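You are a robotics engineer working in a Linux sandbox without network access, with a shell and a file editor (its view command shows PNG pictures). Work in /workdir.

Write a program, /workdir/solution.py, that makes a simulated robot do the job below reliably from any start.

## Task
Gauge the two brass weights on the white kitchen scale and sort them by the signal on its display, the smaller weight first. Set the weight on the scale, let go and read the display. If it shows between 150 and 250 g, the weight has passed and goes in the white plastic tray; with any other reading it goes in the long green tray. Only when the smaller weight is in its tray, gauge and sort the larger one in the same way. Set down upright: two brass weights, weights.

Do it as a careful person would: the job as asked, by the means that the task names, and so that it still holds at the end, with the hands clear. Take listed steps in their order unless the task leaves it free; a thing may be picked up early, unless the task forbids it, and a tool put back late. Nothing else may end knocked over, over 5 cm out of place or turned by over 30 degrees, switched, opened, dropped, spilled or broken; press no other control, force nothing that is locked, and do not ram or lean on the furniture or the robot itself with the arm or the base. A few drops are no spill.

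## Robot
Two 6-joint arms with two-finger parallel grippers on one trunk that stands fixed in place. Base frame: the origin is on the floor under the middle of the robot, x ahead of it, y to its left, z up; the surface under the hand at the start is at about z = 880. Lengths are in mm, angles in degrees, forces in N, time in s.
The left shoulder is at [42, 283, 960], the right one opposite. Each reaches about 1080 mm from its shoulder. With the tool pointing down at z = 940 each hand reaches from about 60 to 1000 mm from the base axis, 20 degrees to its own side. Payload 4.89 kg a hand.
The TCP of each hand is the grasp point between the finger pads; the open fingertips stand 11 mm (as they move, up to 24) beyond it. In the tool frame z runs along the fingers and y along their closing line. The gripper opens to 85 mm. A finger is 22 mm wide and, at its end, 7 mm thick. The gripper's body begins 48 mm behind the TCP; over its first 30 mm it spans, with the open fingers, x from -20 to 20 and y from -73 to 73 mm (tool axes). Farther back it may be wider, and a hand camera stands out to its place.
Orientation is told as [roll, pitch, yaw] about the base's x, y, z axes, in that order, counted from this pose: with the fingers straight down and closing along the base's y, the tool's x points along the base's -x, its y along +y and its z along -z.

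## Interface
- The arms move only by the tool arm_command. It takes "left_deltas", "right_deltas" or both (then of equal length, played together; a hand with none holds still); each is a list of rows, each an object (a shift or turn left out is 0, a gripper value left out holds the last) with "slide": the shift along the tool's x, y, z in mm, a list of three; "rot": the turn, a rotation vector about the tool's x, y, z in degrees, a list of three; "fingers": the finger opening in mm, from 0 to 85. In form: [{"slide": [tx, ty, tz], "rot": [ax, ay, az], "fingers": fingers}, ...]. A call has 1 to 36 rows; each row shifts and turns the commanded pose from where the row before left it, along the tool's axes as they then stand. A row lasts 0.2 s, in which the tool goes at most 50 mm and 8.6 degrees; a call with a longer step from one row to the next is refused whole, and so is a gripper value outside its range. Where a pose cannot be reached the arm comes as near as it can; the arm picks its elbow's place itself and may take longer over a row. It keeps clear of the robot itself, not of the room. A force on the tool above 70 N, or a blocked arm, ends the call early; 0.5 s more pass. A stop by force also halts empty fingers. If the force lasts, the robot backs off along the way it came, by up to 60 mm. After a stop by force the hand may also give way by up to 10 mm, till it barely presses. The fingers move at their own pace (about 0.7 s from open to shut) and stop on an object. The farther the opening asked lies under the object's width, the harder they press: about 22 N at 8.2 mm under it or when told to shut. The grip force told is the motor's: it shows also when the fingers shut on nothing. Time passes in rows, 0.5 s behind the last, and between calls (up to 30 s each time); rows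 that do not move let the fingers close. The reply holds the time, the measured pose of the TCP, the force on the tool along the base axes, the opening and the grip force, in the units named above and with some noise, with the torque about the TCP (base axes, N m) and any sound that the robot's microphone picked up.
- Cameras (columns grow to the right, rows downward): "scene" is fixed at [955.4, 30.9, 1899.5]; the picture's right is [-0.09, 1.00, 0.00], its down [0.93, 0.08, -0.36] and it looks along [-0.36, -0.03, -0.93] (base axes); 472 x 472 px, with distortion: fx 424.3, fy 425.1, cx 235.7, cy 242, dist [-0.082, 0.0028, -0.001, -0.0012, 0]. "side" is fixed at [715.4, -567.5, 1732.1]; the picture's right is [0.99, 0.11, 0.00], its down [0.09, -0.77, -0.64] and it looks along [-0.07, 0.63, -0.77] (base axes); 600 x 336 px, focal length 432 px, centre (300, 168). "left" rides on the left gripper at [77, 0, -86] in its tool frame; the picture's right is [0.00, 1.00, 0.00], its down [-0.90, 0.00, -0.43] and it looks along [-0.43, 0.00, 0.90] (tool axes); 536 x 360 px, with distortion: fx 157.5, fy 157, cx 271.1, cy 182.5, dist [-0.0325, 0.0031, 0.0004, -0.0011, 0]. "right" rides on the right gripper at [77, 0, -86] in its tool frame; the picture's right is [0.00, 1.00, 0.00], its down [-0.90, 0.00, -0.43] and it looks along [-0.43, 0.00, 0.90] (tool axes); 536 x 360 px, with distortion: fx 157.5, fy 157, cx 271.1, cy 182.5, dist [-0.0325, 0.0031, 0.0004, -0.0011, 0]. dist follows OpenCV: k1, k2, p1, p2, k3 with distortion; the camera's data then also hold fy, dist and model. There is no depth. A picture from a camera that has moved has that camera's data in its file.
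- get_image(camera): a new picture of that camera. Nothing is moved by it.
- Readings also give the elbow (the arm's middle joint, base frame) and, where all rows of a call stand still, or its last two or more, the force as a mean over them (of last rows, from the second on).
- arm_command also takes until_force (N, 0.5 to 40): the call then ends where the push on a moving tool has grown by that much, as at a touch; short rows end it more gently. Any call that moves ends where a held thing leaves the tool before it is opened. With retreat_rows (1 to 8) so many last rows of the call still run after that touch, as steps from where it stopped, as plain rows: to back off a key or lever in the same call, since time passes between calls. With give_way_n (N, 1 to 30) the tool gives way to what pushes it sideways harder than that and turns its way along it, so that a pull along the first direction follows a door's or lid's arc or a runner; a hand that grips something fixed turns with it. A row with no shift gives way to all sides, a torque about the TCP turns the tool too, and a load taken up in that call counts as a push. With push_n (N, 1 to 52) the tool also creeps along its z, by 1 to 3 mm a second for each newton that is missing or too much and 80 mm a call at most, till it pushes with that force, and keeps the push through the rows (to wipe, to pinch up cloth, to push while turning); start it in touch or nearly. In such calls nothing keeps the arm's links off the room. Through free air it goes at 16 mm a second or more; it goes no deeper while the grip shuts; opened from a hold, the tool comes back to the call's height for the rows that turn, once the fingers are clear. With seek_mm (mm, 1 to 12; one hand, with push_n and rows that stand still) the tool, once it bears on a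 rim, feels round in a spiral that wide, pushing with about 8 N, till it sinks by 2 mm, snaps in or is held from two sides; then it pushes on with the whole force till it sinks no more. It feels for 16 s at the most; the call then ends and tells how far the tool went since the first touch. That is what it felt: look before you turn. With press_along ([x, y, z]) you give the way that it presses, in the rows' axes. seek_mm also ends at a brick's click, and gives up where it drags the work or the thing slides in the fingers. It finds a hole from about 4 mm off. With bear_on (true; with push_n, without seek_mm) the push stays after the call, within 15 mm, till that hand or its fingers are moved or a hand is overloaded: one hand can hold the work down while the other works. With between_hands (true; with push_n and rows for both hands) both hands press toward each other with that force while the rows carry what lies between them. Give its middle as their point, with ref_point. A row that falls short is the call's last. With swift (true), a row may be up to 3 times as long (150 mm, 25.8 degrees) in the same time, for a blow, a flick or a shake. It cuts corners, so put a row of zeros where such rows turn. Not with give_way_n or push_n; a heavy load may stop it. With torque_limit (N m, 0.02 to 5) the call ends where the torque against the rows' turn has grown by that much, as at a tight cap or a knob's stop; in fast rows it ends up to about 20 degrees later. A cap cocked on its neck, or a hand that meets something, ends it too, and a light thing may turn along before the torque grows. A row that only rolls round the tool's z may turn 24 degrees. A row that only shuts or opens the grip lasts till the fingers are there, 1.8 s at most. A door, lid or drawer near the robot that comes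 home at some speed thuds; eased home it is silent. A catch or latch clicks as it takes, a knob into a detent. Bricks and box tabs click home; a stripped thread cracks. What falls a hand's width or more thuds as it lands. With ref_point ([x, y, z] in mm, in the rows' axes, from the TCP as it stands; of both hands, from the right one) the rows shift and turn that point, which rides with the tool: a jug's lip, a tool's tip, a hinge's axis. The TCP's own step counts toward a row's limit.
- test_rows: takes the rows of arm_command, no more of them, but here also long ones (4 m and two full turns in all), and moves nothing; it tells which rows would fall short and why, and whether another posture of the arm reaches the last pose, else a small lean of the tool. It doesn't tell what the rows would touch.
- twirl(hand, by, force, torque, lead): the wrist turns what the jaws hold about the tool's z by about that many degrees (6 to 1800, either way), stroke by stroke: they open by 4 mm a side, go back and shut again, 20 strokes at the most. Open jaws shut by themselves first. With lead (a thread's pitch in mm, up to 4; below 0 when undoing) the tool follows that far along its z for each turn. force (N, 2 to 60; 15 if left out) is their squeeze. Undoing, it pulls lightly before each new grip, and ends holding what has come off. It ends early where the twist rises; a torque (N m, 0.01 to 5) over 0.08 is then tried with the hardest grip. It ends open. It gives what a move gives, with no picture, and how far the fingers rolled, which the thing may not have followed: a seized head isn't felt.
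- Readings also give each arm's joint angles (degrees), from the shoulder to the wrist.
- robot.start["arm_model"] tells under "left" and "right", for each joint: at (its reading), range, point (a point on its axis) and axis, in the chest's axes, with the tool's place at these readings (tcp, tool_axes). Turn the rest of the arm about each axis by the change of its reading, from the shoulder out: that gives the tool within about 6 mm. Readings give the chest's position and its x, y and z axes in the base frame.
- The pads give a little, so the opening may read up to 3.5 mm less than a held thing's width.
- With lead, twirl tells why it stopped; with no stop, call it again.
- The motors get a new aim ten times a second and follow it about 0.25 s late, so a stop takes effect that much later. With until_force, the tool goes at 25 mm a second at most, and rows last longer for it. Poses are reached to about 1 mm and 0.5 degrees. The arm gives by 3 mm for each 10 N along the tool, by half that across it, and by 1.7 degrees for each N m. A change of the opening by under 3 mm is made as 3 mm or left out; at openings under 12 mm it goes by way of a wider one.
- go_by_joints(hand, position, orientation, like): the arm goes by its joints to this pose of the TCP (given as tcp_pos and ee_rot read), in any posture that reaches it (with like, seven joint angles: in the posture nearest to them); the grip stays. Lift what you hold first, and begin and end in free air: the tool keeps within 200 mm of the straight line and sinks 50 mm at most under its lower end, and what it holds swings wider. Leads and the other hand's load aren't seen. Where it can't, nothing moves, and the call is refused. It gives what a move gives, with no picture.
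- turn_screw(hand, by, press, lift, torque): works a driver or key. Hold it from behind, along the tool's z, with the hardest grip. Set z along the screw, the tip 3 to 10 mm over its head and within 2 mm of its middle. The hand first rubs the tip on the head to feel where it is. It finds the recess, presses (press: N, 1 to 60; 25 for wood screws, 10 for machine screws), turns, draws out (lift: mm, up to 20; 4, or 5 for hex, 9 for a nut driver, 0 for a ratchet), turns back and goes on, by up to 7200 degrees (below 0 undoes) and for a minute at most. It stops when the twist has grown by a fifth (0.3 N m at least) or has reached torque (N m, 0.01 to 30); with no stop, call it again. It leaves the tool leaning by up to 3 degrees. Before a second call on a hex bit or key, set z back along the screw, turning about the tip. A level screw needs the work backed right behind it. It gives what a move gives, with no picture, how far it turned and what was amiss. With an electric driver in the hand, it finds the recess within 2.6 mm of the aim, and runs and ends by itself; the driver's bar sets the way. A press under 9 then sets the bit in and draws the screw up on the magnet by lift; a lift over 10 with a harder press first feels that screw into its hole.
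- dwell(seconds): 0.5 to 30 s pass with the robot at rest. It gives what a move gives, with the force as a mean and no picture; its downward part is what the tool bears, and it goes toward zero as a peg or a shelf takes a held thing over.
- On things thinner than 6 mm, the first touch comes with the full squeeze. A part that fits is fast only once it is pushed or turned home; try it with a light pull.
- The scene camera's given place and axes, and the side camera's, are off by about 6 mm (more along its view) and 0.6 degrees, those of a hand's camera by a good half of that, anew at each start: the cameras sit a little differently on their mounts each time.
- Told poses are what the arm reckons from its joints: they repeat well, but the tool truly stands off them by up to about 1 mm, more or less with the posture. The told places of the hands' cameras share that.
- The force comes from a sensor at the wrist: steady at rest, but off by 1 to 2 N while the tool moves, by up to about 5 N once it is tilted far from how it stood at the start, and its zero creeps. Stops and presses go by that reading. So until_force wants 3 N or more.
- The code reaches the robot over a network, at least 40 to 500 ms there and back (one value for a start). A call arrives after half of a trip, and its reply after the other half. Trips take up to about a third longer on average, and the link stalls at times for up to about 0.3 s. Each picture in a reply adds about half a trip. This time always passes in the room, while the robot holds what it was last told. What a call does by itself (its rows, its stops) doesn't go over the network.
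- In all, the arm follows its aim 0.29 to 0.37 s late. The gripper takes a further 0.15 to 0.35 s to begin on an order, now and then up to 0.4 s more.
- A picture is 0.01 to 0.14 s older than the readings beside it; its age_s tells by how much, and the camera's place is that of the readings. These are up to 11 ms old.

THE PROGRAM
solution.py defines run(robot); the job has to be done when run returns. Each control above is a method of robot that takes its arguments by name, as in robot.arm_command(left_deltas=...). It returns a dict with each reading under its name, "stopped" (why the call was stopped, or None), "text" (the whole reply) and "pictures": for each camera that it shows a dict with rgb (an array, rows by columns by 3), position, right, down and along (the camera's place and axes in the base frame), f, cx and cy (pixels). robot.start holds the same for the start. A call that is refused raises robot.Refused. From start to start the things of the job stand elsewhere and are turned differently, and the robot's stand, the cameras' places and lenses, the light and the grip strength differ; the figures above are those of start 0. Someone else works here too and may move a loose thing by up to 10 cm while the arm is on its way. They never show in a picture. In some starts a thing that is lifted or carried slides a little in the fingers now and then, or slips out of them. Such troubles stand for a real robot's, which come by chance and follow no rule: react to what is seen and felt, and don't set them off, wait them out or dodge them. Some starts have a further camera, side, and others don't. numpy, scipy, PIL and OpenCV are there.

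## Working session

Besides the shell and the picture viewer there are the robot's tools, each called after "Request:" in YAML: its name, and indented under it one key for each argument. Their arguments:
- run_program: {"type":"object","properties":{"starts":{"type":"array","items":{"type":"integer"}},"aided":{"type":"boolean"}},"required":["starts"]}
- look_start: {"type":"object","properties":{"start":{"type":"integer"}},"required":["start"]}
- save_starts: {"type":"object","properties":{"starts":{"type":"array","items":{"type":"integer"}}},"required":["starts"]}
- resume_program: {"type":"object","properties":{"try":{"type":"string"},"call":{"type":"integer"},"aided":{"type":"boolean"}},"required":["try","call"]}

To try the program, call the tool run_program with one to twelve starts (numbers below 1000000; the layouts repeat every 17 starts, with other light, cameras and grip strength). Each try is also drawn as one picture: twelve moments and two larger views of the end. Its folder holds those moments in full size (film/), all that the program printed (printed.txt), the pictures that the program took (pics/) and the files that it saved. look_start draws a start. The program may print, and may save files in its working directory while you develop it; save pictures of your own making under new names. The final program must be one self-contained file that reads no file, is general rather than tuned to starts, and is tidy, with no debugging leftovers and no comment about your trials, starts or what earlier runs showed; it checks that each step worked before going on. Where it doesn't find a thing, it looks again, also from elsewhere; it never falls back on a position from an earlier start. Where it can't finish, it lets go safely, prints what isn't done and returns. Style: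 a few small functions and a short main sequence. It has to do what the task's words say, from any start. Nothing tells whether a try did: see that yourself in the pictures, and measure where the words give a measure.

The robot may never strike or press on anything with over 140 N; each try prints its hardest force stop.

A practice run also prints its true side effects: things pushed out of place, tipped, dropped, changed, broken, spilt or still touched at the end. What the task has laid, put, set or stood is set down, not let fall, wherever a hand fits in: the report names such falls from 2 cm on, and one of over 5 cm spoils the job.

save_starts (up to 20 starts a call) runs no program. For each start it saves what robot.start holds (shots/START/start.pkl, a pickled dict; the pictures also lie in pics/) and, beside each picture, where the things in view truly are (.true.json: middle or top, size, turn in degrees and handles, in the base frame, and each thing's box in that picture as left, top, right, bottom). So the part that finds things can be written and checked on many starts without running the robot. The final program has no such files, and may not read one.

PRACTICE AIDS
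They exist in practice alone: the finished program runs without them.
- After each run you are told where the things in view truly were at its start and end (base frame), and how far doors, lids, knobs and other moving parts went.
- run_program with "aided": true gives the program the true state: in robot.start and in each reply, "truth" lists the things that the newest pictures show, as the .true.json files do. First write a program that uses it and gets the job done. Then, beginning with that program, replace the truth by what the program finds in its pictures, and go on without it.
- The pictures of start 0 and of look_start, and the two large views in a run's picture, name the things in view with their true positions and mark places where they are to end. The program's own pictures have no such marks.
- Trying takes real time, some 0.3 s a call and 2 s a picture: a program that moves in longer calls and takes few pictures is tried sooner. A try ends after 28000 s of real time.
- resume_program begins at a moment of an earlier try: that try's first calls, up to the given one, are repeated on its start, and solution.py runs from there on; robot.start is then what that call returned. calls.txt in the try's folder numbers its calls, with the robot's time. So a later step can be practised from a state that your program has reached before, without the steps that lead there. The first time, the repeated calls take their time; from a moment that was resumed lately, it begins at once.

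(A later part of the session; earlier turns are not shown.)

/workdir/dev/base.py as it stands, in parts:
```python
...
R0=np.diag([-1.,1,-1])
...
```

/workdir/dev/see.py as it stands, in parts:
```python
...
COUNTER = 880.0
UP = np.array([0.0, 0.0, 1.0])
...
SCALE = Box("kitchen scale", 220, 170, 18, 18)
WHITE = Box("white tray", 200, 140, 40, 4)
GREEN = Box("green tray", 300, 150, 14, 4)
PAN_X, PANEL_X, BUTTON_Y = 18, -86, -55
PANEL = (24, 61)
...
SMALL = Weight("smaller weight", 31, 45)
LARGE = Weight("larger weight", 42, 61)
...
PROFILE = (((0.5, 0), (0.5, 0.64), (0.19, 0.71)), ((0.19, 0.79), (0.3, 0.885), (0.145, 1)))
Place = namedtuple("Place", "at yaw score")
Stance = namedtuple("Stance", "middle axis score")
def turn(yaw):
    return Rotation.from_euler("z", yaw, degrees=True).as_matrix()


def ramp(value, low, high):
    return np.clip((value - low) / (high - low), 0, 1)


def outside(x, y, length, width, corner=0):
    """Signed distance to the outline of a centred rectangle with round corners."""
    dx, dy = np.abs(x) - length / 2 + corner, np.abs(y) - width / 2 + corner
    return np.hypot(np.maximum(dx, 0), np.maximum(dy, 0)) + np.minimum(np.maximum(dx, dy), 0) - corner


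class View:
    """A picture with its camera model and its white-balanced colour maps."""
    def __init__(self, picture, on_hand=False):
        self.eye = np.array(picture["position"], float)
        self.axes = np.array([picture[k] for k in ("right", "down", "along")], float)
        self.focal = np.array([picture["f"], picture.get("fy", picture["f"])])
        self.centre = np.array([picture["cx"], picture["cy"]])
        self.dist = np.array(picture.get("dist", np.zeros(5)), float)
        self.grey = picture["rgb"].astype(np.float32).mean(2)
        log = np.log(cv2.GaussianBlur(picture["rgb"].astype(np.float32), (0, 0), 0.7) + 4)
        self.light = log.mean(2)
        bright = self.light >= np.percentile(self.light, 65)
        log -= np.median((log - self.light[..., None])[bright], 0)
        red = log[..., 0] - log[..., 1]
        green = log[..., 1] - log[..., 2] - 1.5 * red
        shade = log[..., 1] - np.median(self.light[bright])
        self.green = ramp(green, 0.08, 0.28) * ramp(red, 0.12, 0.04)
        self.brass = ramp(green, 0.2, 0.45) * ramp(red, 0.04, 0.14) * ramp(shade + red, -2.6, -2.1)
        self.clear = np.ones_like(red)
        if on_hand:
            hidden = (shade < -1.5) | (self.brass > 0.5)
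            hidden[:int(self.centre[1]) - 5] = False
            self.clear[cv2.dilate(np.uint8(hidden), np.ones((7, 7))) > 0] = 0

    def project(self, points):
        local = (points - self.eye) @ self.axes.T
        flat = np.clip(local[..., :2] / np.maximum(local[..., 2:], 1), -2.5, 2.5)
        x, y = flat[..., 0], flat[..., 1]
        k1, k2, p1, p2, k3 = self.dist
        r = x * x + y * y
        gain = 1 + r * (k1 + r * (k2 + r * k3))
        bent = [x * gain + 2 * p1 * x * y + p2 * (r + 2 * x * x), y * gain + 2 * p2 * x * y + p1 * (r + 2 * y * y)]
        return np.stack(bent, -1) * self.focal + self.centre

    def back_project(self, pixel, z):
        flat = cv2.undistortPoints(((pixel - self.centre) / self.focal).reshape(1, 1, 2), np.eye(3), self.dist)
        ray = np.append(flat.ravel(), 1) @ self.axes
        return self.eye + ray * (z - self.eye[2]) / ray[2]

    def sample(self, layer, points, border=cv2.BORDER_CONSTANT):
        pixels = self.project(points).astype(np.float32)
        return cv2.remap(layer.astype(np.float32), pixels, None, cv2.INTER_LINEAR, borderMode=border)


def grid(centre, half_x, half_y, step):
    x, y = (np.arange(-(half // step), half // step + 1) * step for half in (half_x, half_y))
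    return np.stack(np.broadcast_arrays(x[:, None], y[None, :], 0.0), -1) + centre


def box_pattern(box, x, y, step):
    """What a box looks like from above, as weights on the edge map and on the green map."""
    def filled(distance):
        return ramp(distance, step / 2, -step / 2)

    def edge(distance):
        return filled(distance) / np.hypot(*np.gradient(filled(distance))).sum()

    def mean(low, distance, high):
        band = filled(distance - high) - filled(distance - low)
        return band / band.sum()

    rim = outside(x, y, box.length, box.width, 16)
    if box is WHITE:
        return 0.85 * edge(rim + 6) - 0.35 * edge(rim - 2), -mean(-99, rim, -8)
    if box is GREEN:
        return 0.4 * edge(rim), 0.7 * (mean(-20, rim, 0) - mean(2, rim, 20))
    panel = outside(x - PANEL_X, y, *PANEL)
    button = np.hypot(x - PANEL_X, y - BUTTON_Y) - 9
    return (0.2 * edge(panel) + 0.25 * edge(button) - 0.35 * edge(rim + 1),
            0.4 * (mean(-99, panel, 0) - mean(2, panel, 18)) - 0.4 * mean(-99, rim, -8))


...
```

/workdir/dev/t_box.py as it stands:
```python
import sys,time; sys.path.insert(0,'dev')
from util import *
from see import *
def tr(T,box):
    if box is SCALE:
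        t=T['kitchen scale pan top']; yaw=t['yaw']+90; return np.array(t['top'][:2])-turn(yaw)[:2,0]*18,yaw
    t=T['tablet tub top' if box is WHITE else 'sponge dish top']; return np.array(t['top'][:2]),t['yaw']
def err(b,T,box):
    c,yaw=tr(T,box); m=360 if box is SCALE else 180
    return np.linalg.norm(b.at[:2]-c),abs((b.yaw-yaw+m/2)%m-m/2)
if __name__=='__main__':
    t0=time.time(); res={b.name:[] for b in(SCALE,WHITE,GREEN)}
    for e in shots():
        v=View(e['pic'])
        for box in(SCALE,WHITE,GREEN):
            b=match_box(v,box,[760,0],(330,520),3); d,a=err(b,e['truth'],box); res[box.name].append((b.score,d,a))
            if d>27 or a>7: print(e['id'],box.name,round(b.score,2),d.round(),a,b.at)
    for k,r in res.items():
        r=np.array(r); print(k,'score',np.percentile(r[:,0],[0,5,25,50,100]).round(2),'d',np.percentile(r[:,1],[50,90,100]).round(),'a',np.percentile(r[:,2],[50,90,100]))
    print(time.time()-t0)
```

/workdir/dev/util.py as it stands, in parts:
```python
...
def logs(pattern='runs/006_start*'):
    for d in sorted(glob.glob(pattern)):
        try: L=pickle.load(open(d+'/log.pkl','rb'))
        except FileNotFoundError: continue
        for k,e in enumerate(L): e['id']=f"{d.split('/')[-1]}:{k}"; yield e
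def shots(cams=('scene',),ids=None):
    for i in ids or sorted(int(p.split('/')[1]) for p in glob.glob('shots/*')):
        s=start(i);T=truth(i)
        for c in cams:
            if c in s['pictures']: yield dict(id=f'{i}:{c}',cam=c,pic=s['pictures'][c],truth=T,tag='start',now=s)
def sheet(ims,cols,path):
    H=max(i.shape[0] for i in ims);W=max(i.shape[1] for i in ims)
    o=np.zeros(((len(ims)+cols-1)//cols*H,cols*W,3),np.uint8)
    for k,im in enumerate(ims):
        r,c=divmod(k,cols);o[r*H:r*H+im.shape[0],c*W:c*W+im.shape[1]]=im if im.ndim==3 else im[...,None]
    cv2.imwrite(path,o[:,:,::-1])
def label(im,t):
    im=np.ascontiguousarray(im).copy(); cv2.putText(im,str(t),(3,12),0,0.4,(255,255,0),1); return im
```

```bash
cd /workdir; cat > dev/t3.py <<'E'
import sys,time,itertools; sys.path.insert(0,'dev')
from t_box import *
from multiprocessing import Pool
cv2.setNumThreads(1)
VAR=[(cl,eps,wo,wp,wg) for cl in(1,3,4) for eps in(0.012,0.03) for wo in(0,0.2,0.4) for wp in(0,0.6,1.2) for wg in (0.5,)]
def one(e):
    hand=e['cam']!='scene'; v=View(e['pic'],hand); c,_=tr(e['truth'],WHITE); step=2.5 if hand else 3
    size=147; ctr,reach=(c+[20,-15],(130,130)) if hand else ([760,0],(330,520))
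    pts=grid([*ctr,920],reach[0]+size,reach[1]+size,step); seen=cv2.erode(v.sample(v.clear,pts),np.ones((3,3)))
    L0=v.sample(v.light,pts,cv2.BORDER_REPLICATE); G=v.sample(v.green,pts)*seen
    def sl(L,eps):
        s=np.array(np.gradient(cv2.GaussianBlur(L,(0,0),0.7),step)); return s*seen/np.sqrt((s**2).sum(0)+eps**2)
    fl={}
    for cl in(1,3,4):
        L=cv2.morphologyEx(L0,cv2.MORPH_CLOSE,np.ones((3,3))) if cl==3 else cv2.morphologyEx(L0,cv2.MORPH_CLOSE,cv2.getStructuringElement(cv2.MORPH_ELLIPSE,(5,5))) if cl==4 else L0
        for eps in(0.012,0.03):
            s=sl(L,eps); fl[cl,eps]=np.float32(np.gradient(s[0],axis=0)+np.gradient(s[1],axis=1))
    busy=np.float32((sl(L0,0.02)**2).sum(0))
    patch=grid(np.zeros(3),size,size,step); k=len(patch)//2; near=np.linalg.norm(pts[k:-k,k:-k,:2]-c,axis=2); T=np.full(len(VAR),-9.);F=T.copy()
    for yaw in np.arange(0,180,3.):
        l=patch@turn(yaw); rim=outside(l[...,0],l[...,1],200,140,16)
        f=lambda d:ramp(d,step/2,-step/2); ed=lambda d:np.float32(f(d)/np.hypot(*np.gradient(f(d))).sum()); mt=lambda a,b:cv2.matchTemplate(a,b,cv2.TM_CCORR)
        I={q:(mt(a,ed(rim+6)),mt(a,ed(rim-2))) for q,a in fl.items()}; inn=np.float32(f(rim+14)/f(rim+14).sum()); B=mt(busy,inn); g=mt(np.float32(G),inn)
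        for j,(cl,eps,wo,wp,wg) in enumerate(VAR):
            s=I[cl,eps][0]-wo*I[cl,eps][1]-wp*B-wg*g; T[j]=max(T[j],s[near<28].max()); F[j]=max(F[j],s[near>45].max())
    return e['id'],T,F
for name,src in(('scene',[e for e in shots() if e['id'].split(':')[0] not in('27','39','55','61')]),('hand',[e for e in logs() if e['cam']!='scene' and e['tag'] in('over tub','placed tub')])):
    with Pool(2) as p: R=p.map(one,src)
    T=np.array([r[1] for r in R]);F=np.array([r[2] for r in R]); M=T-F
    for j in np.argsort(-np.sort(M,0)[:4].mean(0))[:8]: print(name,VAR[j],'worst',np.sort(M[:,j])[:4].round(2),'med',np.median(M[:,j]).round(2),'T',np.percentile(T[:,j],[0,5,50]).round(2),'F',np.percentile(F[:,j],[50,100]).round(2),[R[i][0] for i in np.argsort(M[:,j])[:3]])
E
time python3 dev/t3.py
```

```text
scene (1, 0.03, 0.4, 0, 0.5) worst [-0.05  0.06  0.09  0.1 ] med 0.34 T [0.38 0.61 0.82] F [0.49 0.63] ['74:scene', '72:scene', '40:scene']
scene (3, 0.03, 0.4, 0, 0.5) worst [-0.09  0.06  0.08  0.09] med 0.31 T [0.35 0.6  0.78] F [0.47 0.59] ['74:scene', '72:scene', '23:scene']
scene (4, 0.03, 0.4, 0, 0.5) worst [-0.14  0.05  0.08  0.11] med 0.28 T [0.31 0.54 0.72] F [0.44 0.55] ['74:scene', '72:scene', '23:scene']
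scene (3, 0.012, 0.4, 0, 0.5) worst [-0.2   0.04  0.06  0.07] med 0.36 T [0.31 0.66 0.93] F [0.57 0.69] ['74:scene', '72:scene', '40:scene']
scene (1, 0.012, 0.4, 0, 0.5) worst [-0.2   0.03  0.07  0.08] med 0.37 T [0.34 0.65 0.95] F [0.59 0.71] ['74:scene', '72:scene', '40:scene']
scene (4, 0.012, 0.4, 0, 0.5) worst [-0.27  0.    0.05  0.08] med 0.31 T [0.26 0.62 0.86] F [0.55 0.68] ['74:scene', '72:scene', '23:scene']
scene (1, 0.03, 0.4, 0.6, 0.5) worst [-0.19 -0.11  0.04  0.1 ] med 0.31 T [0.13 0.42 0.63] F [0.3  0.41] ['74:scene', '72:scene', '23:scene']
scene (3, 0.03, 0.4, 0.6, 0.5) worst [-0.22 -0.1   0.02  0.13] med 0.3 T [0.1  0.39 0.59] F [0.28 0.4 ] ['74:scene', '72:scene', '23:scene']
hand (4, 0.03, 0.4, 0, 0.5) worst [0.06 0.14 0.15 0.15] med 0.22 T [0.43 0.45 0.54] F [0.34 0.38] ['006_start2:21', '006_start7:17', '006_start3:17']
hand (4, 0.03, 0.4, 0.6, 0.5) worst [0.02 0.14 0.15 0.17] med 0.21 T [0.19 0.28 0.34] F [0.15 0.19] ['006_start2:21', '006_start3:17', '006_start7:17']
hand (3, 0.03, 0.4, 0, 0.5) worst [0.05 0.13 0.14 0.16] med 0.22 T [0.44 0.45 0.54] F [0.35 0.39] ['006_start2:21', '006_start3:17', '006_start2:17']
hand (4, 0.03, 0.2, 0.6, 0.5) worst [-0.03  0.15  0.16  0.17] med 0.22 T [0.17 0.26 0.34] F [0.14 0.2 ] ['006_start2:21', '006_start2:17', '006_start3:17']
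hand (3, 0.012, 0.4, 0, 0.5) worst [0.03 0.13 0.14 0.14] med 0.21 T [0.5  0.53 0.61] F [0.41 0.47] ['006_start2:21', '006_start3:17', '006_start2:17']
hand (4, 0.012, 0.4, 0, 0.5) worst [0.02 0.14 0.15 0.15] med 0.22 T [0.49 0.52 0.61] F [0.4  0.47] ['006_start2:21', '006_start7:17', '006_start2:17']
hand (3, 0.03, 0.4, 0.6, 0.5) worst [-0.02  0.14  0.14  0.17] med 0.21 T [0.2  0.28 0.36] F [0.16 0.22] ['006_start2:21', '006_start7:17', '006_start3:17']
hand (1, 0.03, 0.4, 0, 0.5) worst [0.04 0.09 0.14 0.16] med 0.19 T [0.42 0.44 0.55] F [0.35 0.4 ] ['006_start2:21', '006_start3:17', '006_start2:17']
real	1m20.505s
user	2m27.975s
sys	0m0.537s
```

```bash
cd /workdir; python3 - <<'E'
import sys; sys.path.insert(0,'dev')
from t_box import *
ims=[]
for e in list(shots(ids=[74,72,40,23]))+[e for e in logs() if e['id'] in('006_start2:21','006_start3:17')]:
    v=View(e['pic'],e['cam']!='scene'); c,_=tr(e['truth'],WHITE); pts=grid([*c,920],170,170,1.3)
    im=np.dstack([v.sample(e['pic']['rgb'][...,k],pts) for k in range(3)]).astype(np.uint8)
    ims+=[label(im,e['id']),(np.dstack([v.sample(v.brass,pts),v.sample(v.green,pts),1-v.sample(v.clear,pts)])*255).astype(np.uint8)]
sheet(ims,4,'dev/m1.png')
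E
```

```text
(no output)
```

View /workdir/dev/m1.png

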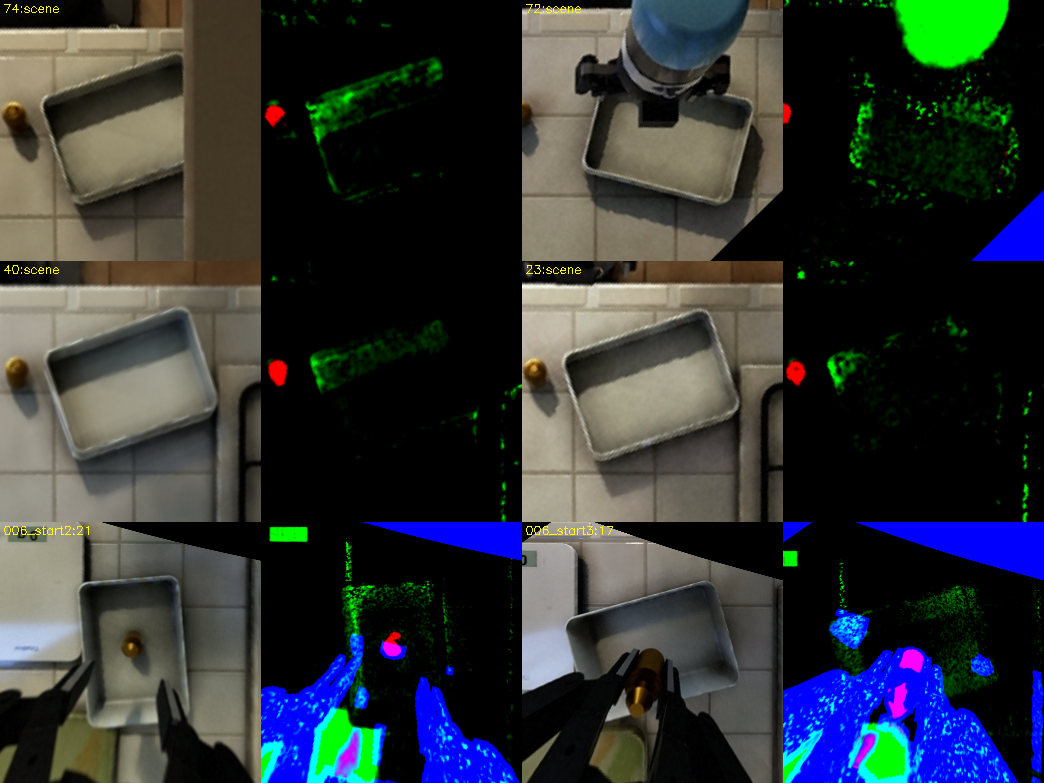

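```bash
cd /workdir; python3 - <<'E'
s=open('dev/see.py').read()
s=s[:s.index('def box_pattern')]
s=s.replace("ramp(green, 0.08, 0.28)","ramp(green, 0.12, 0.28)")
s=s.replace('''    def back_project(self, pixel, z):
        flat = cv2.undistortPoints(((pixel - self.centre) / self.focal).reshape(1, 1, 2), np.eye(3), self.dist)
        ray = np.append(flat.ravel(), 1) @ self.axes
        return self.eye + ray * (z - self.eye[2]) / ray[2]

''','')
s+='''def correlate(layer, pattern):
    return cv2.matchTemplate(np.float32(layer), np.float32(pattern), cv2.TM_CCORR)


def peak(score):
    return np.array(np.unravel_index(score.argmax(), score.shape))


def box_pattern(box, x, y, step):
    """How a box looks from above, as weights on the maps of edges, of green and of what is in sight."""
    def filled(distance):
        return ramp(distance, step / 2, -step / 2)

    def edge(distance):
        return filled(distance) / np.hypot(*np.gradient(filled(distance))).sum()

    def band(low, distance, high):
        strip = filled(distance - high) - filled(distance - low)
        return strip / strip.sum()

    rim = outside(x, y, box.length, box.width, 16)
    if box is WHITE:
        edges, green = edge(rim + 6) - 0.35 * edge(rim - 2), -0.5 * band(-99, rim, -14)
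    elif box is GREEN:
        edges, green = 0.5 * edge(rim), 0.7 * (band(-20, rim, 0) - band(2, rim, 20))
    else:
        panel = outside(x - PANEL_X, y, *PANEL)
        button = np.hypot(x - PANEL_X, y - BUTTON_Y) - 9
        edges = 0.2 * edge(panel) + 0.25 * edge(button) - 0.35 * edge(rim + 1)
        green = 0.4 * (band(-99, panel, 0) - band(2, panel, 18) - band(-99, rim, -8))
    return edges, green, -0.4 * band(-8, rim, 2)


def match_box(view, box, centre, reach, step, avoid=None):
    """Best place of a box within reach of centre, by matching its pattern in a view from above."""
    size = np.hypot(box.length, box.width) / 2 + 20
    points = grid([*centre[:2], COUNTER + box.height], reach[0] + size, reach[1] + size, step)
    seen = cv2.erode(view.sample(view.clear, points), np.ones((3, 3)))
    light = cv2.morphologyEx(view.sample(view.light, points), cv2.MORPH_CLOSE, np.ones((3, 3) if box is WHITE else (1, 1)))
    slope = np.array(np.gradient(cv2.GaussianBlur(light, (0, 0), 0.7), step))
    slope *= seen / np.sqrt((slope ** 2).sum(0) + 0.025 ** 2)
    edges = np.gradient(slope[0], axis=0) + np.gradient(slope[1], axis=1)
    layers = edges, view.sample(view.green, points) * seen, seen
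    patch = grid(np.zeros(3), size, size, step)
    best = Place(None, 0, -np.inf)
    for yaw in np.arange(0, 360 if box is SCALE else 180, 2.5):
        local = patch @ turn(yaw)
        score = sum(map(correlate, layers, box_pattern(box, local[..., 0], local[..., 1], step)))
        if avoid is not None:
            k = len(patch) // 2; score[np.linalg.norm(points[k:-k, k:-k, :2] - avoid, axis=2) < 45] = -1
        if score.max() > best.score:
            best = Place(points[tuple(peak(score) + len(patch) // 2)] - box.height * UP, yaw, float(score.max()))
    return best


def silhouette(eye, weight, middle, axis, half):
    """A weight's shape as seen from eye, cast on the level plane through its middle, a pixel a millimetre."""
    angles = np.linspace(0, 2 * np.pi, 24, endpoint=False)
    ring = np.column_stack([np.cos(angles), np.sin(angles)]) @ np.linalg.svd(axis[None])[2][1:]
    shape = np.zeros((2 * half + 1,) * 2, np.uint8)
    for part in PROFILE:
        rays = np.vstack([middle + axis * weight.height * (level - 0.5) + ring * (weight.width * radius - 0.5)
                          for radius, level in part]) - eye
        cast = (eye - middle + rays * (middle[2] - eye[2]) / rays[:, 2:])[:, 1::-1] + half
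        cv2.fillConvexPoly(shape, cv2.convexHull(np.int32(cast * 16)), 1, shift=4)
    return shape


def fit_weight(view, weight, spot, axis):
    """Slides a weight's silhouette over the brass around spot; the score is their overlap."""
    middle = spot + UP * (weight.height if axis[2] else weight.width) / 2
    for slack in (20, 4):
        shape = silhouette(view.eye, weight, middle, axis, 60)
        points = grid(middle, 60 + slack, 60 + slack, 1)
        brass = view.sample(view.brass, points)
        halo = cv2.dilate(shape, np.ones((21, 21))) - shape
        score = correlate(brass, shape) / (shape.sum() + correlate(brass, halo))
        middle = points[tuple(peak(score) + 60)]
    return Stance(middle, axis, float(score.max()))


def match_weight(view, weight, centre, reach, level_at):
    """The brass things within reach of centre, each fitted as this weight standing or lying; best first."""
    points = grid([*centre[:2], COUNTER + weight.height / 2], *reach, 3)
    brass = cv2.GaussianBlur(view.sample(view.brass, points), (0, 0), 3)
    found = []
    for spot in points[(brass > 0.25) & (brass == cv2.dilate(brass, np.ones((13, 13))))][:15]:
        ray = spot - view.eye
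        spot = spot + ray * (level_at(spot) - COUNTER) / ray[2]
        spot[2] = level_at(spot)
        standing = fit_weight(view, weight, spot, UP)
        lying = max((fit_weight(view, weight, spot, turn(yaw)[:, 0]) for yaw in range(0, 360, 10)), key=lambda s: s.score)
        found.append((standing, lying))
    return sorted(found, key=lambda s: -max(s[0].score, s[1].score))
'''
open('dev/see.py','w').write(s)
E
cat > dev/t_w.py <<'E'
import sys,time; sys.path.insert(0,'dev')
from t_box import *
from base import Rot,R0
from multiprocessing import Pool
cv2.setNumThreads(1)
NAME={SMALL:'two hundred gram weight',LARGE:'five hundred gram weight'}
def leveler(T):
    P=[(b,*tr(T,b)) for b in(SCALE,WHITE,GREEN)]
    def f(p):
        for b,c,yaw in P:
            l=np.append(p[:2]-c,0)@turn(yaw)
            if outside(l[0],l[1],b.length,b.width)<0: return COUNTER+b.floor
        return COUNTER
    return f
def one(e):
    hand=e['cam']!='scene'; v=View(e['pic'],hand); out=[]
    for w in NAME:
        if hand and NAME[w] not in e['tag']: continue
        c=np.array(e['truth'][NAME[w]]['centre']); args=(c,(130,130)) if hand else ([760,0],(360,560))
        F=match_weight(v,w,*args,leveler(e['truth'])); O=match_weight(v,SMALL if w is LARGE else LARGE,c,(40,40),leveler(e['truth']))
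        t=[f for f in F if np.linalg.norm(f[0].middle[:2]-c[:2])<35]; f=[max(f[0].score,f[1].score) for f in F if np.linalg.norm(f[0].middle[:2]-c[:2])>=35]
        if not t: out.append((w.name,e['id'],e['tag'],0,0,max(f,default=0),0,0,0)); continue
        d=t[0][0].middle-c
        if hand: d=turn(e['now'][e['cam']+'_ee_rot'][2]).T@d
        out.append((w.name,e['id'],e['tag'][:6]+e['cam'],t[0][0].score,t[0][1].score,max(f,default=0),max([max(a.score,b.score) for a,b in O],default=0),d[0],d[1]))
    return out
if __name__=='__main__':
  for name,src in(('scene',list(shots())),('hand',[e for e in logs() if e['tag'].startswith('hover')])):
    t0=time.time()
    with Pool(2) as p: R=sum(p.map(one,src),[])
    for w in NAME:
        r=[x for x in R if x[0]==w.name];A=np.array([x[3:] for x in r]); pc=lambda a:np.percentile(a,[0,5,50,95,100]).round(2)
        print(name,w.name,len(r),'up',pc(A[:,0]),'up-lie',pc(A[:,0]-A[:,1]),'false',pc(A[:,2]),'other size',pc(A[:,3]))
        for x in sorted(r,key=lambda x:x[3]-max(x[5],x[6]))[:5]: print('    ',x[1:3],np.round(x[3:],2))
    if name=='hand':
        D={}
        for x in R: D.setdefault((x[1].split(':')[0],x[2][6:]),[]).append(f"{x[2][5]}{x[0][0]}({x[7]:.0f},{x[8]:.0f})")
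        for k,v in D.items(): print(k,*v)
    print(time.time()-t0)
E
python3 dev/t_w.py
```

```text
scene smaller weight 77 up [0.   0.26 0.52 0.62 0.65] up-lie [0.   0.04 0.09 0.14 0.17] false [0.56 0.69 0.81 0.85 0.86] other size [0.   0.14 0.28 0.33 0.35]
     ('2:scene', 'start') [0.   0.   0.84 0.   0.   0.  ]
     ('53:scene', 'start') [0.   0.   0.84 0.   0.   0.  ]
     ('70:scene', 'startscene') [ 0.22  0.19  0.84  0.12  4.   13.  ]
     ('64:scene', 'startscene') [ 0.26  0.22  0.84  0.14 14.   -5.  ]
     ('3:scene', 'startscene') [  0.26   0.24   0.82   0.14 -10.     0.  ]
scene larger weight 77 up [0.32 0.42 0.56 0.66 0.69] up-lie [0.01 0.04 0.07 0.12 0.17] false [0.   0.15 0.28 0.34 0.35] other size [0.56 0.69 0.81 0.85 0.86]
     ('28:scene', 'startscene') [  0.43   0.32   0.2    0.79 -13.     7.  ]
     ('7:scene', 'startscene') [ 0.47  0.37  0.26  0.82 -4.    4.  ]
     ('39:scene', 'startscene') [ 0.49  0.39  0.2   0.84  4.   12.  ]
     ('22:scene', 'startscene') [ 0.46  0.41  0.29  0.8  13.    7.  ]
     ('24:scene', 'startscene') [  0.5    0.42   0.26   0.84   0.   -12.  ]
69.91496896743774
hand smaller weight 36 up [0.43 0.5  0.59 0.68 0.7 ] up-lie [-0.01  0.05  0.07  0.09  0.1 ] false [0.   0.   0.   0.71 0.75] other size [0.23 0.25 0.31 0.36 0.37]
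     ('006_start6:14', 'hover1left') [ 0.54  0.47  0.75  0.28 -0.08 -0.93]
     ('006_start6:12', 'hover1left') [ 0.53  0.47  0.69  0.28  0.41 -0.98]
     ('006_start7:13', 'hover2left') [0.6  0.57 0.74 0.31 3.75 0.43]
     ('006_start6:15', 'hover2left') [ 0.57  0.52  0.7   0.28 -0.24 -0.98]
     ('006_start3:12', 'hover1left') [ 0.54  0.46  0.65  0.28 -0.24 -0.1 ]
hand larger weight 36 up [0.48 0.51 0.62 0.76 0.77] up-lie [-0.06 -0.01  0.07  0.09  0.1 ] false [0.   0.   0.   0.   0.41] other size [0.62 0.65 0.7  0.78 0.81]
     ('006_start8:22', 'hover1right') [ 0.53  0.46  0.    0.78 -5.26 -3.66]
     ('006_start6:24', 'hover1right') [ 0.53  0.46  0.    0.75 -1.1  -3.85]
     ('006_start2:22', 'hover1left') [ 0.51  0.45  0.    0.73 -0.68  2.13]
     ('006_start7:22', 'hover1right') [ 0.48  0.41  0.    0.69 -2.83 -3.46]
     ('006_start2:23', 'hover2left') [ 0.53  0.48  0.    0.71 -4.21  2.87]
('006_start1', 'right') 1s(-8,1) 2s(-6,1) 1l(-6,1) 2l(-6,2) 1l(-8,2) 2l(-8,2)
('006_start1', 'left') 1s(-3,8) 2s(-2,7)
('006_start2', 'left') 1s(-2,2) 2s(-3,3) 1s(-1,3) 2s(-3,3) 1l(-1,2) 2l(-4,3) 1l(-2,5) 2l(-2,3) 1l(1,3) 2l(-3,4)
('006_start3', 'left') 1s(1,0) 2s(0,0) 1s(-0,-0) 2s(1,1) 1l(-1,1) 2l(-1,1) 1l(-1,0) 2l(-1,1)
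('006_start4', 'right') 1s(1,-6) 2s(1,-6) 1s(1,-6) 2s(1,-5) 1l(2,-4) 2l(1,-5) 1l(3,-5) 2l(1,-5) 1l(2,-5) 2l(2,-5)
('006_start5', 'left') 1s(-4,-0) 2s(-4,0) 1s(-3,-1) 2s(-4,0) 1s(-4,-0) 2s(-5,0)
('006_start5', 'right') 1l(-4,-5) 2l(-3,-4) 1l(-3,-5) 2l(-3,-5)
('006_start6', 'right') 1s(-1,-3) 2s(-1,-2) 1l(-1,-4) 2l(0,-3) 1l(-0,-3) 2l(0,-3)
('006_start6', 'left') 1s(0,-1) 2s(0,1) 1s(-0,-1) 2s(-0,-1)
('006_start7', 'right') 1s(-4,-4) 2s(-3,-4) 1l(-3,-3) 2l(-3,-2) 1l(-3,-3) 2l(-3,-2)
('006_start7', 'left') 1s(2,0) 2s(4,0)
('006_start8', 'right') 1s(-6,-2) 2s(-6,-2) 1l(-5,-4) 2l(-5,-3) 1l(-6,-2) 2l(-8,-2)
('006_start8', 'left') 1s(2,2) 2s(1,2)
21.335265159606934
```

```bash
cd /workdir; cat > dev/t4.py <<'E'
import sys; sys.path.insert(0,'dev')
from t_w import *
ims=[]
src=[(e,w) for e in shots(ids=[2,53,70,28]) for w in NAME]+[(e,w) for e in logs() for w in NAME if e['id'] in('006_start6:14','006_start6:15','006_start8:22','006_start2:23','006_start7:13','006_start3:12','006_start1:23','006_start4:2') and NAME[w] in e['tag']]
for e,w in src:
    v=View(e['pic'],e['cam']!='scene'); c=np.array(e['truth'][NAME[w]]['centre']); f=fit_weight(v,w,c-UP*w.height/2,UP)
    pts=grid(f.middle,45,45,0.5); im=np.dstack([v.sample(e['pic']['rgb'][...,k],pts) for k in range(3)]).astype(np.uint8)
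    m=(np.dstack([v.sample(v.brass,pts)]*3)*255).astype(np.uint8)
    s=cv2.resize(silhouette(v.eye,w,f.middle,UP,45),(181,181),interpolation=cv2.INTER_NEAREST); cs,_=cv2.findContours(s,cv2.RETR_EXTERNAL,cv2.CHAIN_APPROX_NONE)
    cv2.drawContours(m,cs,-1,(255,0,0),1); ims+=[label(im,e['id']),label(m,round(f.score,2))]
sheet(ims,8,'dev/m1.png')
E
python3 dev/t4.py
```

```text
(no output)
```

View /workdir/dev/m1.png

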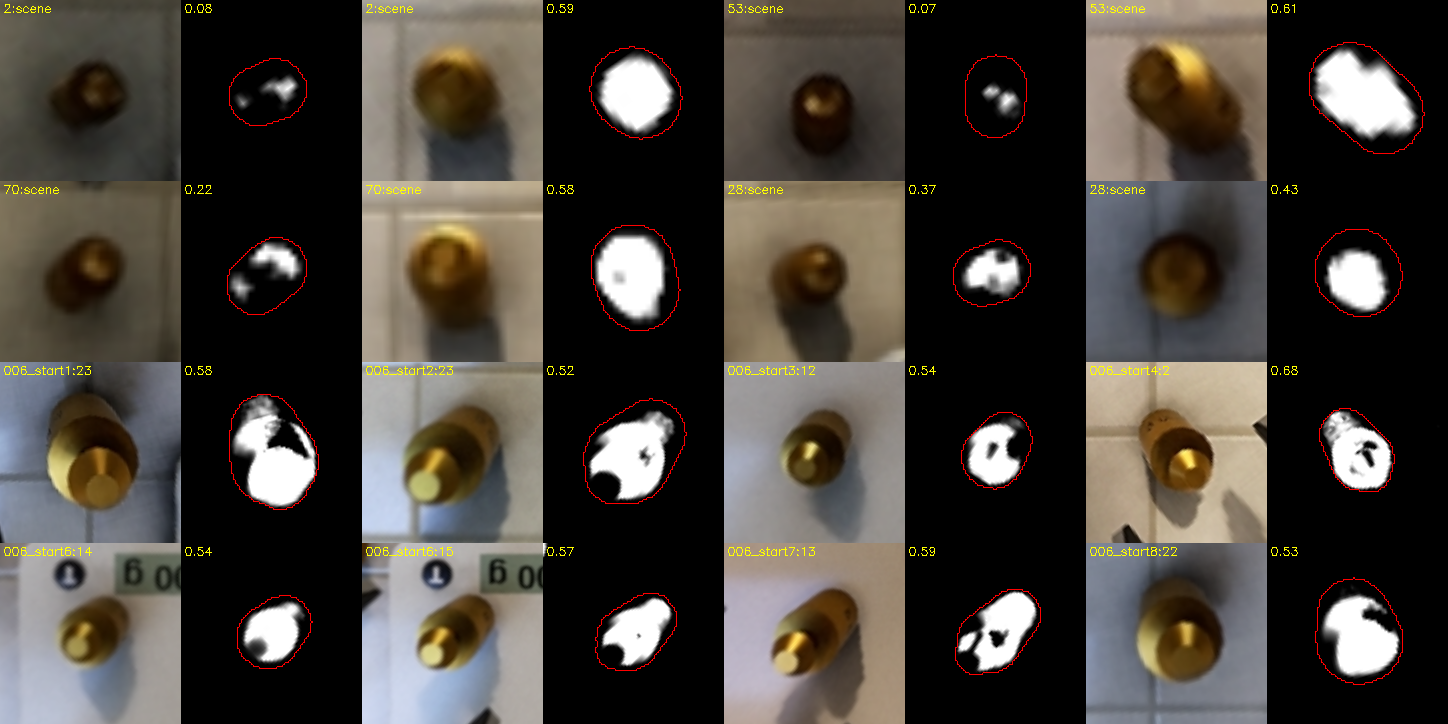

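```bash
cd /workdir; python3 - <<'E'
s=open('dev/see.py').read()
a=s.index("        log = np.log(cv2.G"); b=s.index("    def project")
s=s[:a]+'''        log = np.log(cv2.GaussianBlur(picture["rgb"].astype(np.float32), (0, 0), 0.6) + 4)
        self.light = log.mean(2)
        bright = self.light >= np.percentile(self.light, 65)
        log -= np.median((log - self.light[..., None])[bright], 0)
        red, yellow = log[..., 0] - log[..., 1], log[..., 1] - log[..., 2]
        self.green = ramp(yellow - 1.5 * red, 0.12, 0.28) * ramp(red, 0.12, 0.04)
        self.warmth = red + yellow
        self.golden = ramp(red, -0.01, 0.05) * ramp(np.exp(log[..., 0]) - np.exp(log[..., 2]), 4, 10)
        self.clear = np.ones_like(red)
        if on_hand:
            hidden = (self.light < np.median(self.light[bright]) - 1.5) | (self.warmth * self.golden > 0.9)
            hidden[:int(self.centre[1]) - 5] = False
            self.clear[cv2.dilate(np.uint8(hidden), np.ones((7, 7))) > 0] = 0

'''+s[b:]
s=s.replace('''def grid(''','''    def brass(self, points, step):
        """How much each of a grid of points looks like brass: golden, and warmer than its surroundings."""
        warmth = self.sample(self.warmth, points)
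        around = cv2.medianBlur(np.uint8(np.clip(warmth * 100 + 100, 0, 255)), 2 * round(60 / step) + 1) / 100 - 1
        brass = ramp(warmth - around, 0.12, 0.4) * self.sample(self.golden, points)
        return cv2.morphologyEx(brass, cv2.MORPH_CLOSE, np.ones((2 * round(3 / step) + 1,) * 2))


def grid(''').replace("borderMode=border)\n\n\n    def","borderMode=border)\n\n    def")
a=s.index("def fit_weight")
s=s[:a]+'''def fit_weight(view, weight, spot, axes):
    """Slides a weight's silhouette over the brass around spot, for each of these axes; the score is their overlap."""
    middle = spot + UP * (weight.height if axes[0][2] else weight.width) / 2
    for slack in (20, 4):
        points = grid(middle, 60 + slack, 60 + slack, 1)
        brass = view.brass(points, 1)
        fits = []
        for axis in axes:
            shape = silhouette(view.eye, weight, middle, axis, 60)
            halo = cv2.dilate(shape, np.ones((21, 21))) - shape
            score = correlate(brass, shape) / (shape.sum() + correlate(brass, halo))
            fits.append(Stance(points[tuple(peak(score) + 60)], axis, float(score.max())))
        best = max(fits, key=lambda fit: fit.score)
        middle = best.middle
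    return best


def match_weight(view, weight, centre, reach, level_at):
    """The brass things within reach of centre, each fitted as this weight standing or lying; best first."""
    points = grid([*centre[:2], COUNTER + weight.height / 2], *reach, 3)
    brass = cv2.GaussianBlur(view.brass(points, 3), (0, 0), 3.5)
    found = []
    for spot in points[(brass > 0.35) & (brass == cv2.dilate(brass, np.ones((13, 13))))][:25]:
        ray = spot - view.eye
        spot = spot + ray * (level_at(spot) - COUNTER) / ray[2]
        spot[2] = level_at(spot)
        standing = fit_weight(view, weight, spot, [UP])
        lying = fit_weight(view, weight, spot, [turn(yaw)[:, 0] for yaw in range(0, 360, 10)])
        found.append((standing, lying))
    return sorted(found, key=lambda s: -max(s[0].score, s[1].score))
'''
s=s.replace("ring * (weight.width * radius - 0.5)","ring * (weight.width * radius - 1)")
open('dev/see.py','w').write(s)
E
sed -i 's/c-UP\*w.height\/2,UP)/c-UP*w.height\/2,[UP])/; s/m=(np.dstack(\[v.sample(v.brass,pts)\]\*3)/m=(np.dstack([v.brass(grid(f.middle,80,80,.5),.5)[70:-70,70:-70]]*3)/' dev/t4.py
sed -i 's/if np.linalg.norm(f\[0\].middle\[:2\]-c\[:2\])>=35\]/if min(np.linalg.norm(f[0].middle[:2]-e["truth"][n]["centre"][:2]) for n in NAME.values())>=35]/; s/^    if name==.hand.:/    if name=="hand" and len(sys.argv)>1:/' dev/t_w.py
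python3 dev/t4.py; python3 dev/t_w.py
```

```text
scene smaller weight 77 up [0.67 0.75 0.88 0.92 0.93] up-lie [-0.02  0.02  0.12  0.19  0.19] false [0.61 0.63 0.67 0.72 0.75] other size [0.39 0.51 0.58 0.64 0.67]
     ('31:scene', 'startscene') [ 0.67  0.49  0.66  0.39 -6.   -6.  ]
     ('75:scene', 'startscene') [ 0.68  0.67  0.65  0.63 -3.   -1.  ]
     ('58:scene', 'startscene') [  0.71   0.7    0.66   0.64 -11.     4.  ]
     ('41:scene', 'startscene') [  0.72   0.7    0.67   0.64   4.   -12.  ]
     ('73:scene', 'startscene') [ 0.79  0.67  0.71  0.57 -1.    6.  ]
scene larger weight 77 up [0.68 0.82 0.9  0.93 0.94] up-lie [0.06 0.08 0.14 0.2  0.25] false [0.62 0.62 0.69 0.76 0.79] other size [0.61 0.63 0.67 0.75 0.8 ]
     ('4:scene', 'startscene') [  0.68   0.56   0.7    0.75 -10.     0.  ]
     ('22:scene', 'startscene') [ 0.81  0.65  0.76  0.8  12.    9.  ]
     ('73:scene', 'startscene') [ 0.78  0.66  0.73  0.69  1.   10.  ]
     ('27:scene', 'startscene') [ 0.85  0.77  0.79  0.68 -1.    4.  ]
     ('41:scene', 'startscene') [ 0.85  0.7   0.77  0.76  1.   -9.  ]
135.47121906280518
hand smaller weight 36 up [0.8  0.84 0.9  0.93 0.94] up-lie [-0.04  0.03  0.1   0.17  0.18] false [0.   0.   0.   0.65 0.7 ] other size [0.44 0.46 0.52 0.58 0.6 ]
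     ('006_start3:2', 'hover2left') [0.8  0.84 0.63 0.58 0.   0.  ]
     ('006_start6:1', 'hover1right') [ 0.9   0.76  0.7   0.53 -0.74 -2.11]
     ('006_start7:1', 'hover1right') [ 0.84  0.77  0.    0.6  -3.59 -3.62]
     ('006_start3:1', 'hover1left') [0.84 0.8  0.59 0.58 0.   0.  ]
     ('006_start5:3', 'hover1left') [ 0.91  0.79  0.65  0.54 -4.46 -0.26]
hand larger weight 36 up [0.79 0.81 0.92 0.95 0.96] up-lie [0.01 0.02 0.1  0.15 0.15] false [0.   0.   0.29 0.73 0.77] other size [0.6  0.61 0.63 0.69 0.7 ]
     ('006_start4:24', 'hover1right') [ 0.79  0.76  0.72  0.6   0.59 -3.11]
     ('006_start2:23', 'hover2left') [ 0.81  0.71  0.58  0.7  -3.5   3.57]
     ('006_start4:23', 'hover2right') [ 0.82  0.79  0.7   0.63  1.01 -4.  ]
     ('006_start1:23', 'hover2right') [ 0.9   0.84  0.77  0.61 -6.47  2.86]
     ('006_start4:25', 'hover2right') [ 0.8   0.79  0.67  0.62  0.59 -3.11]
18.734081506729126
```

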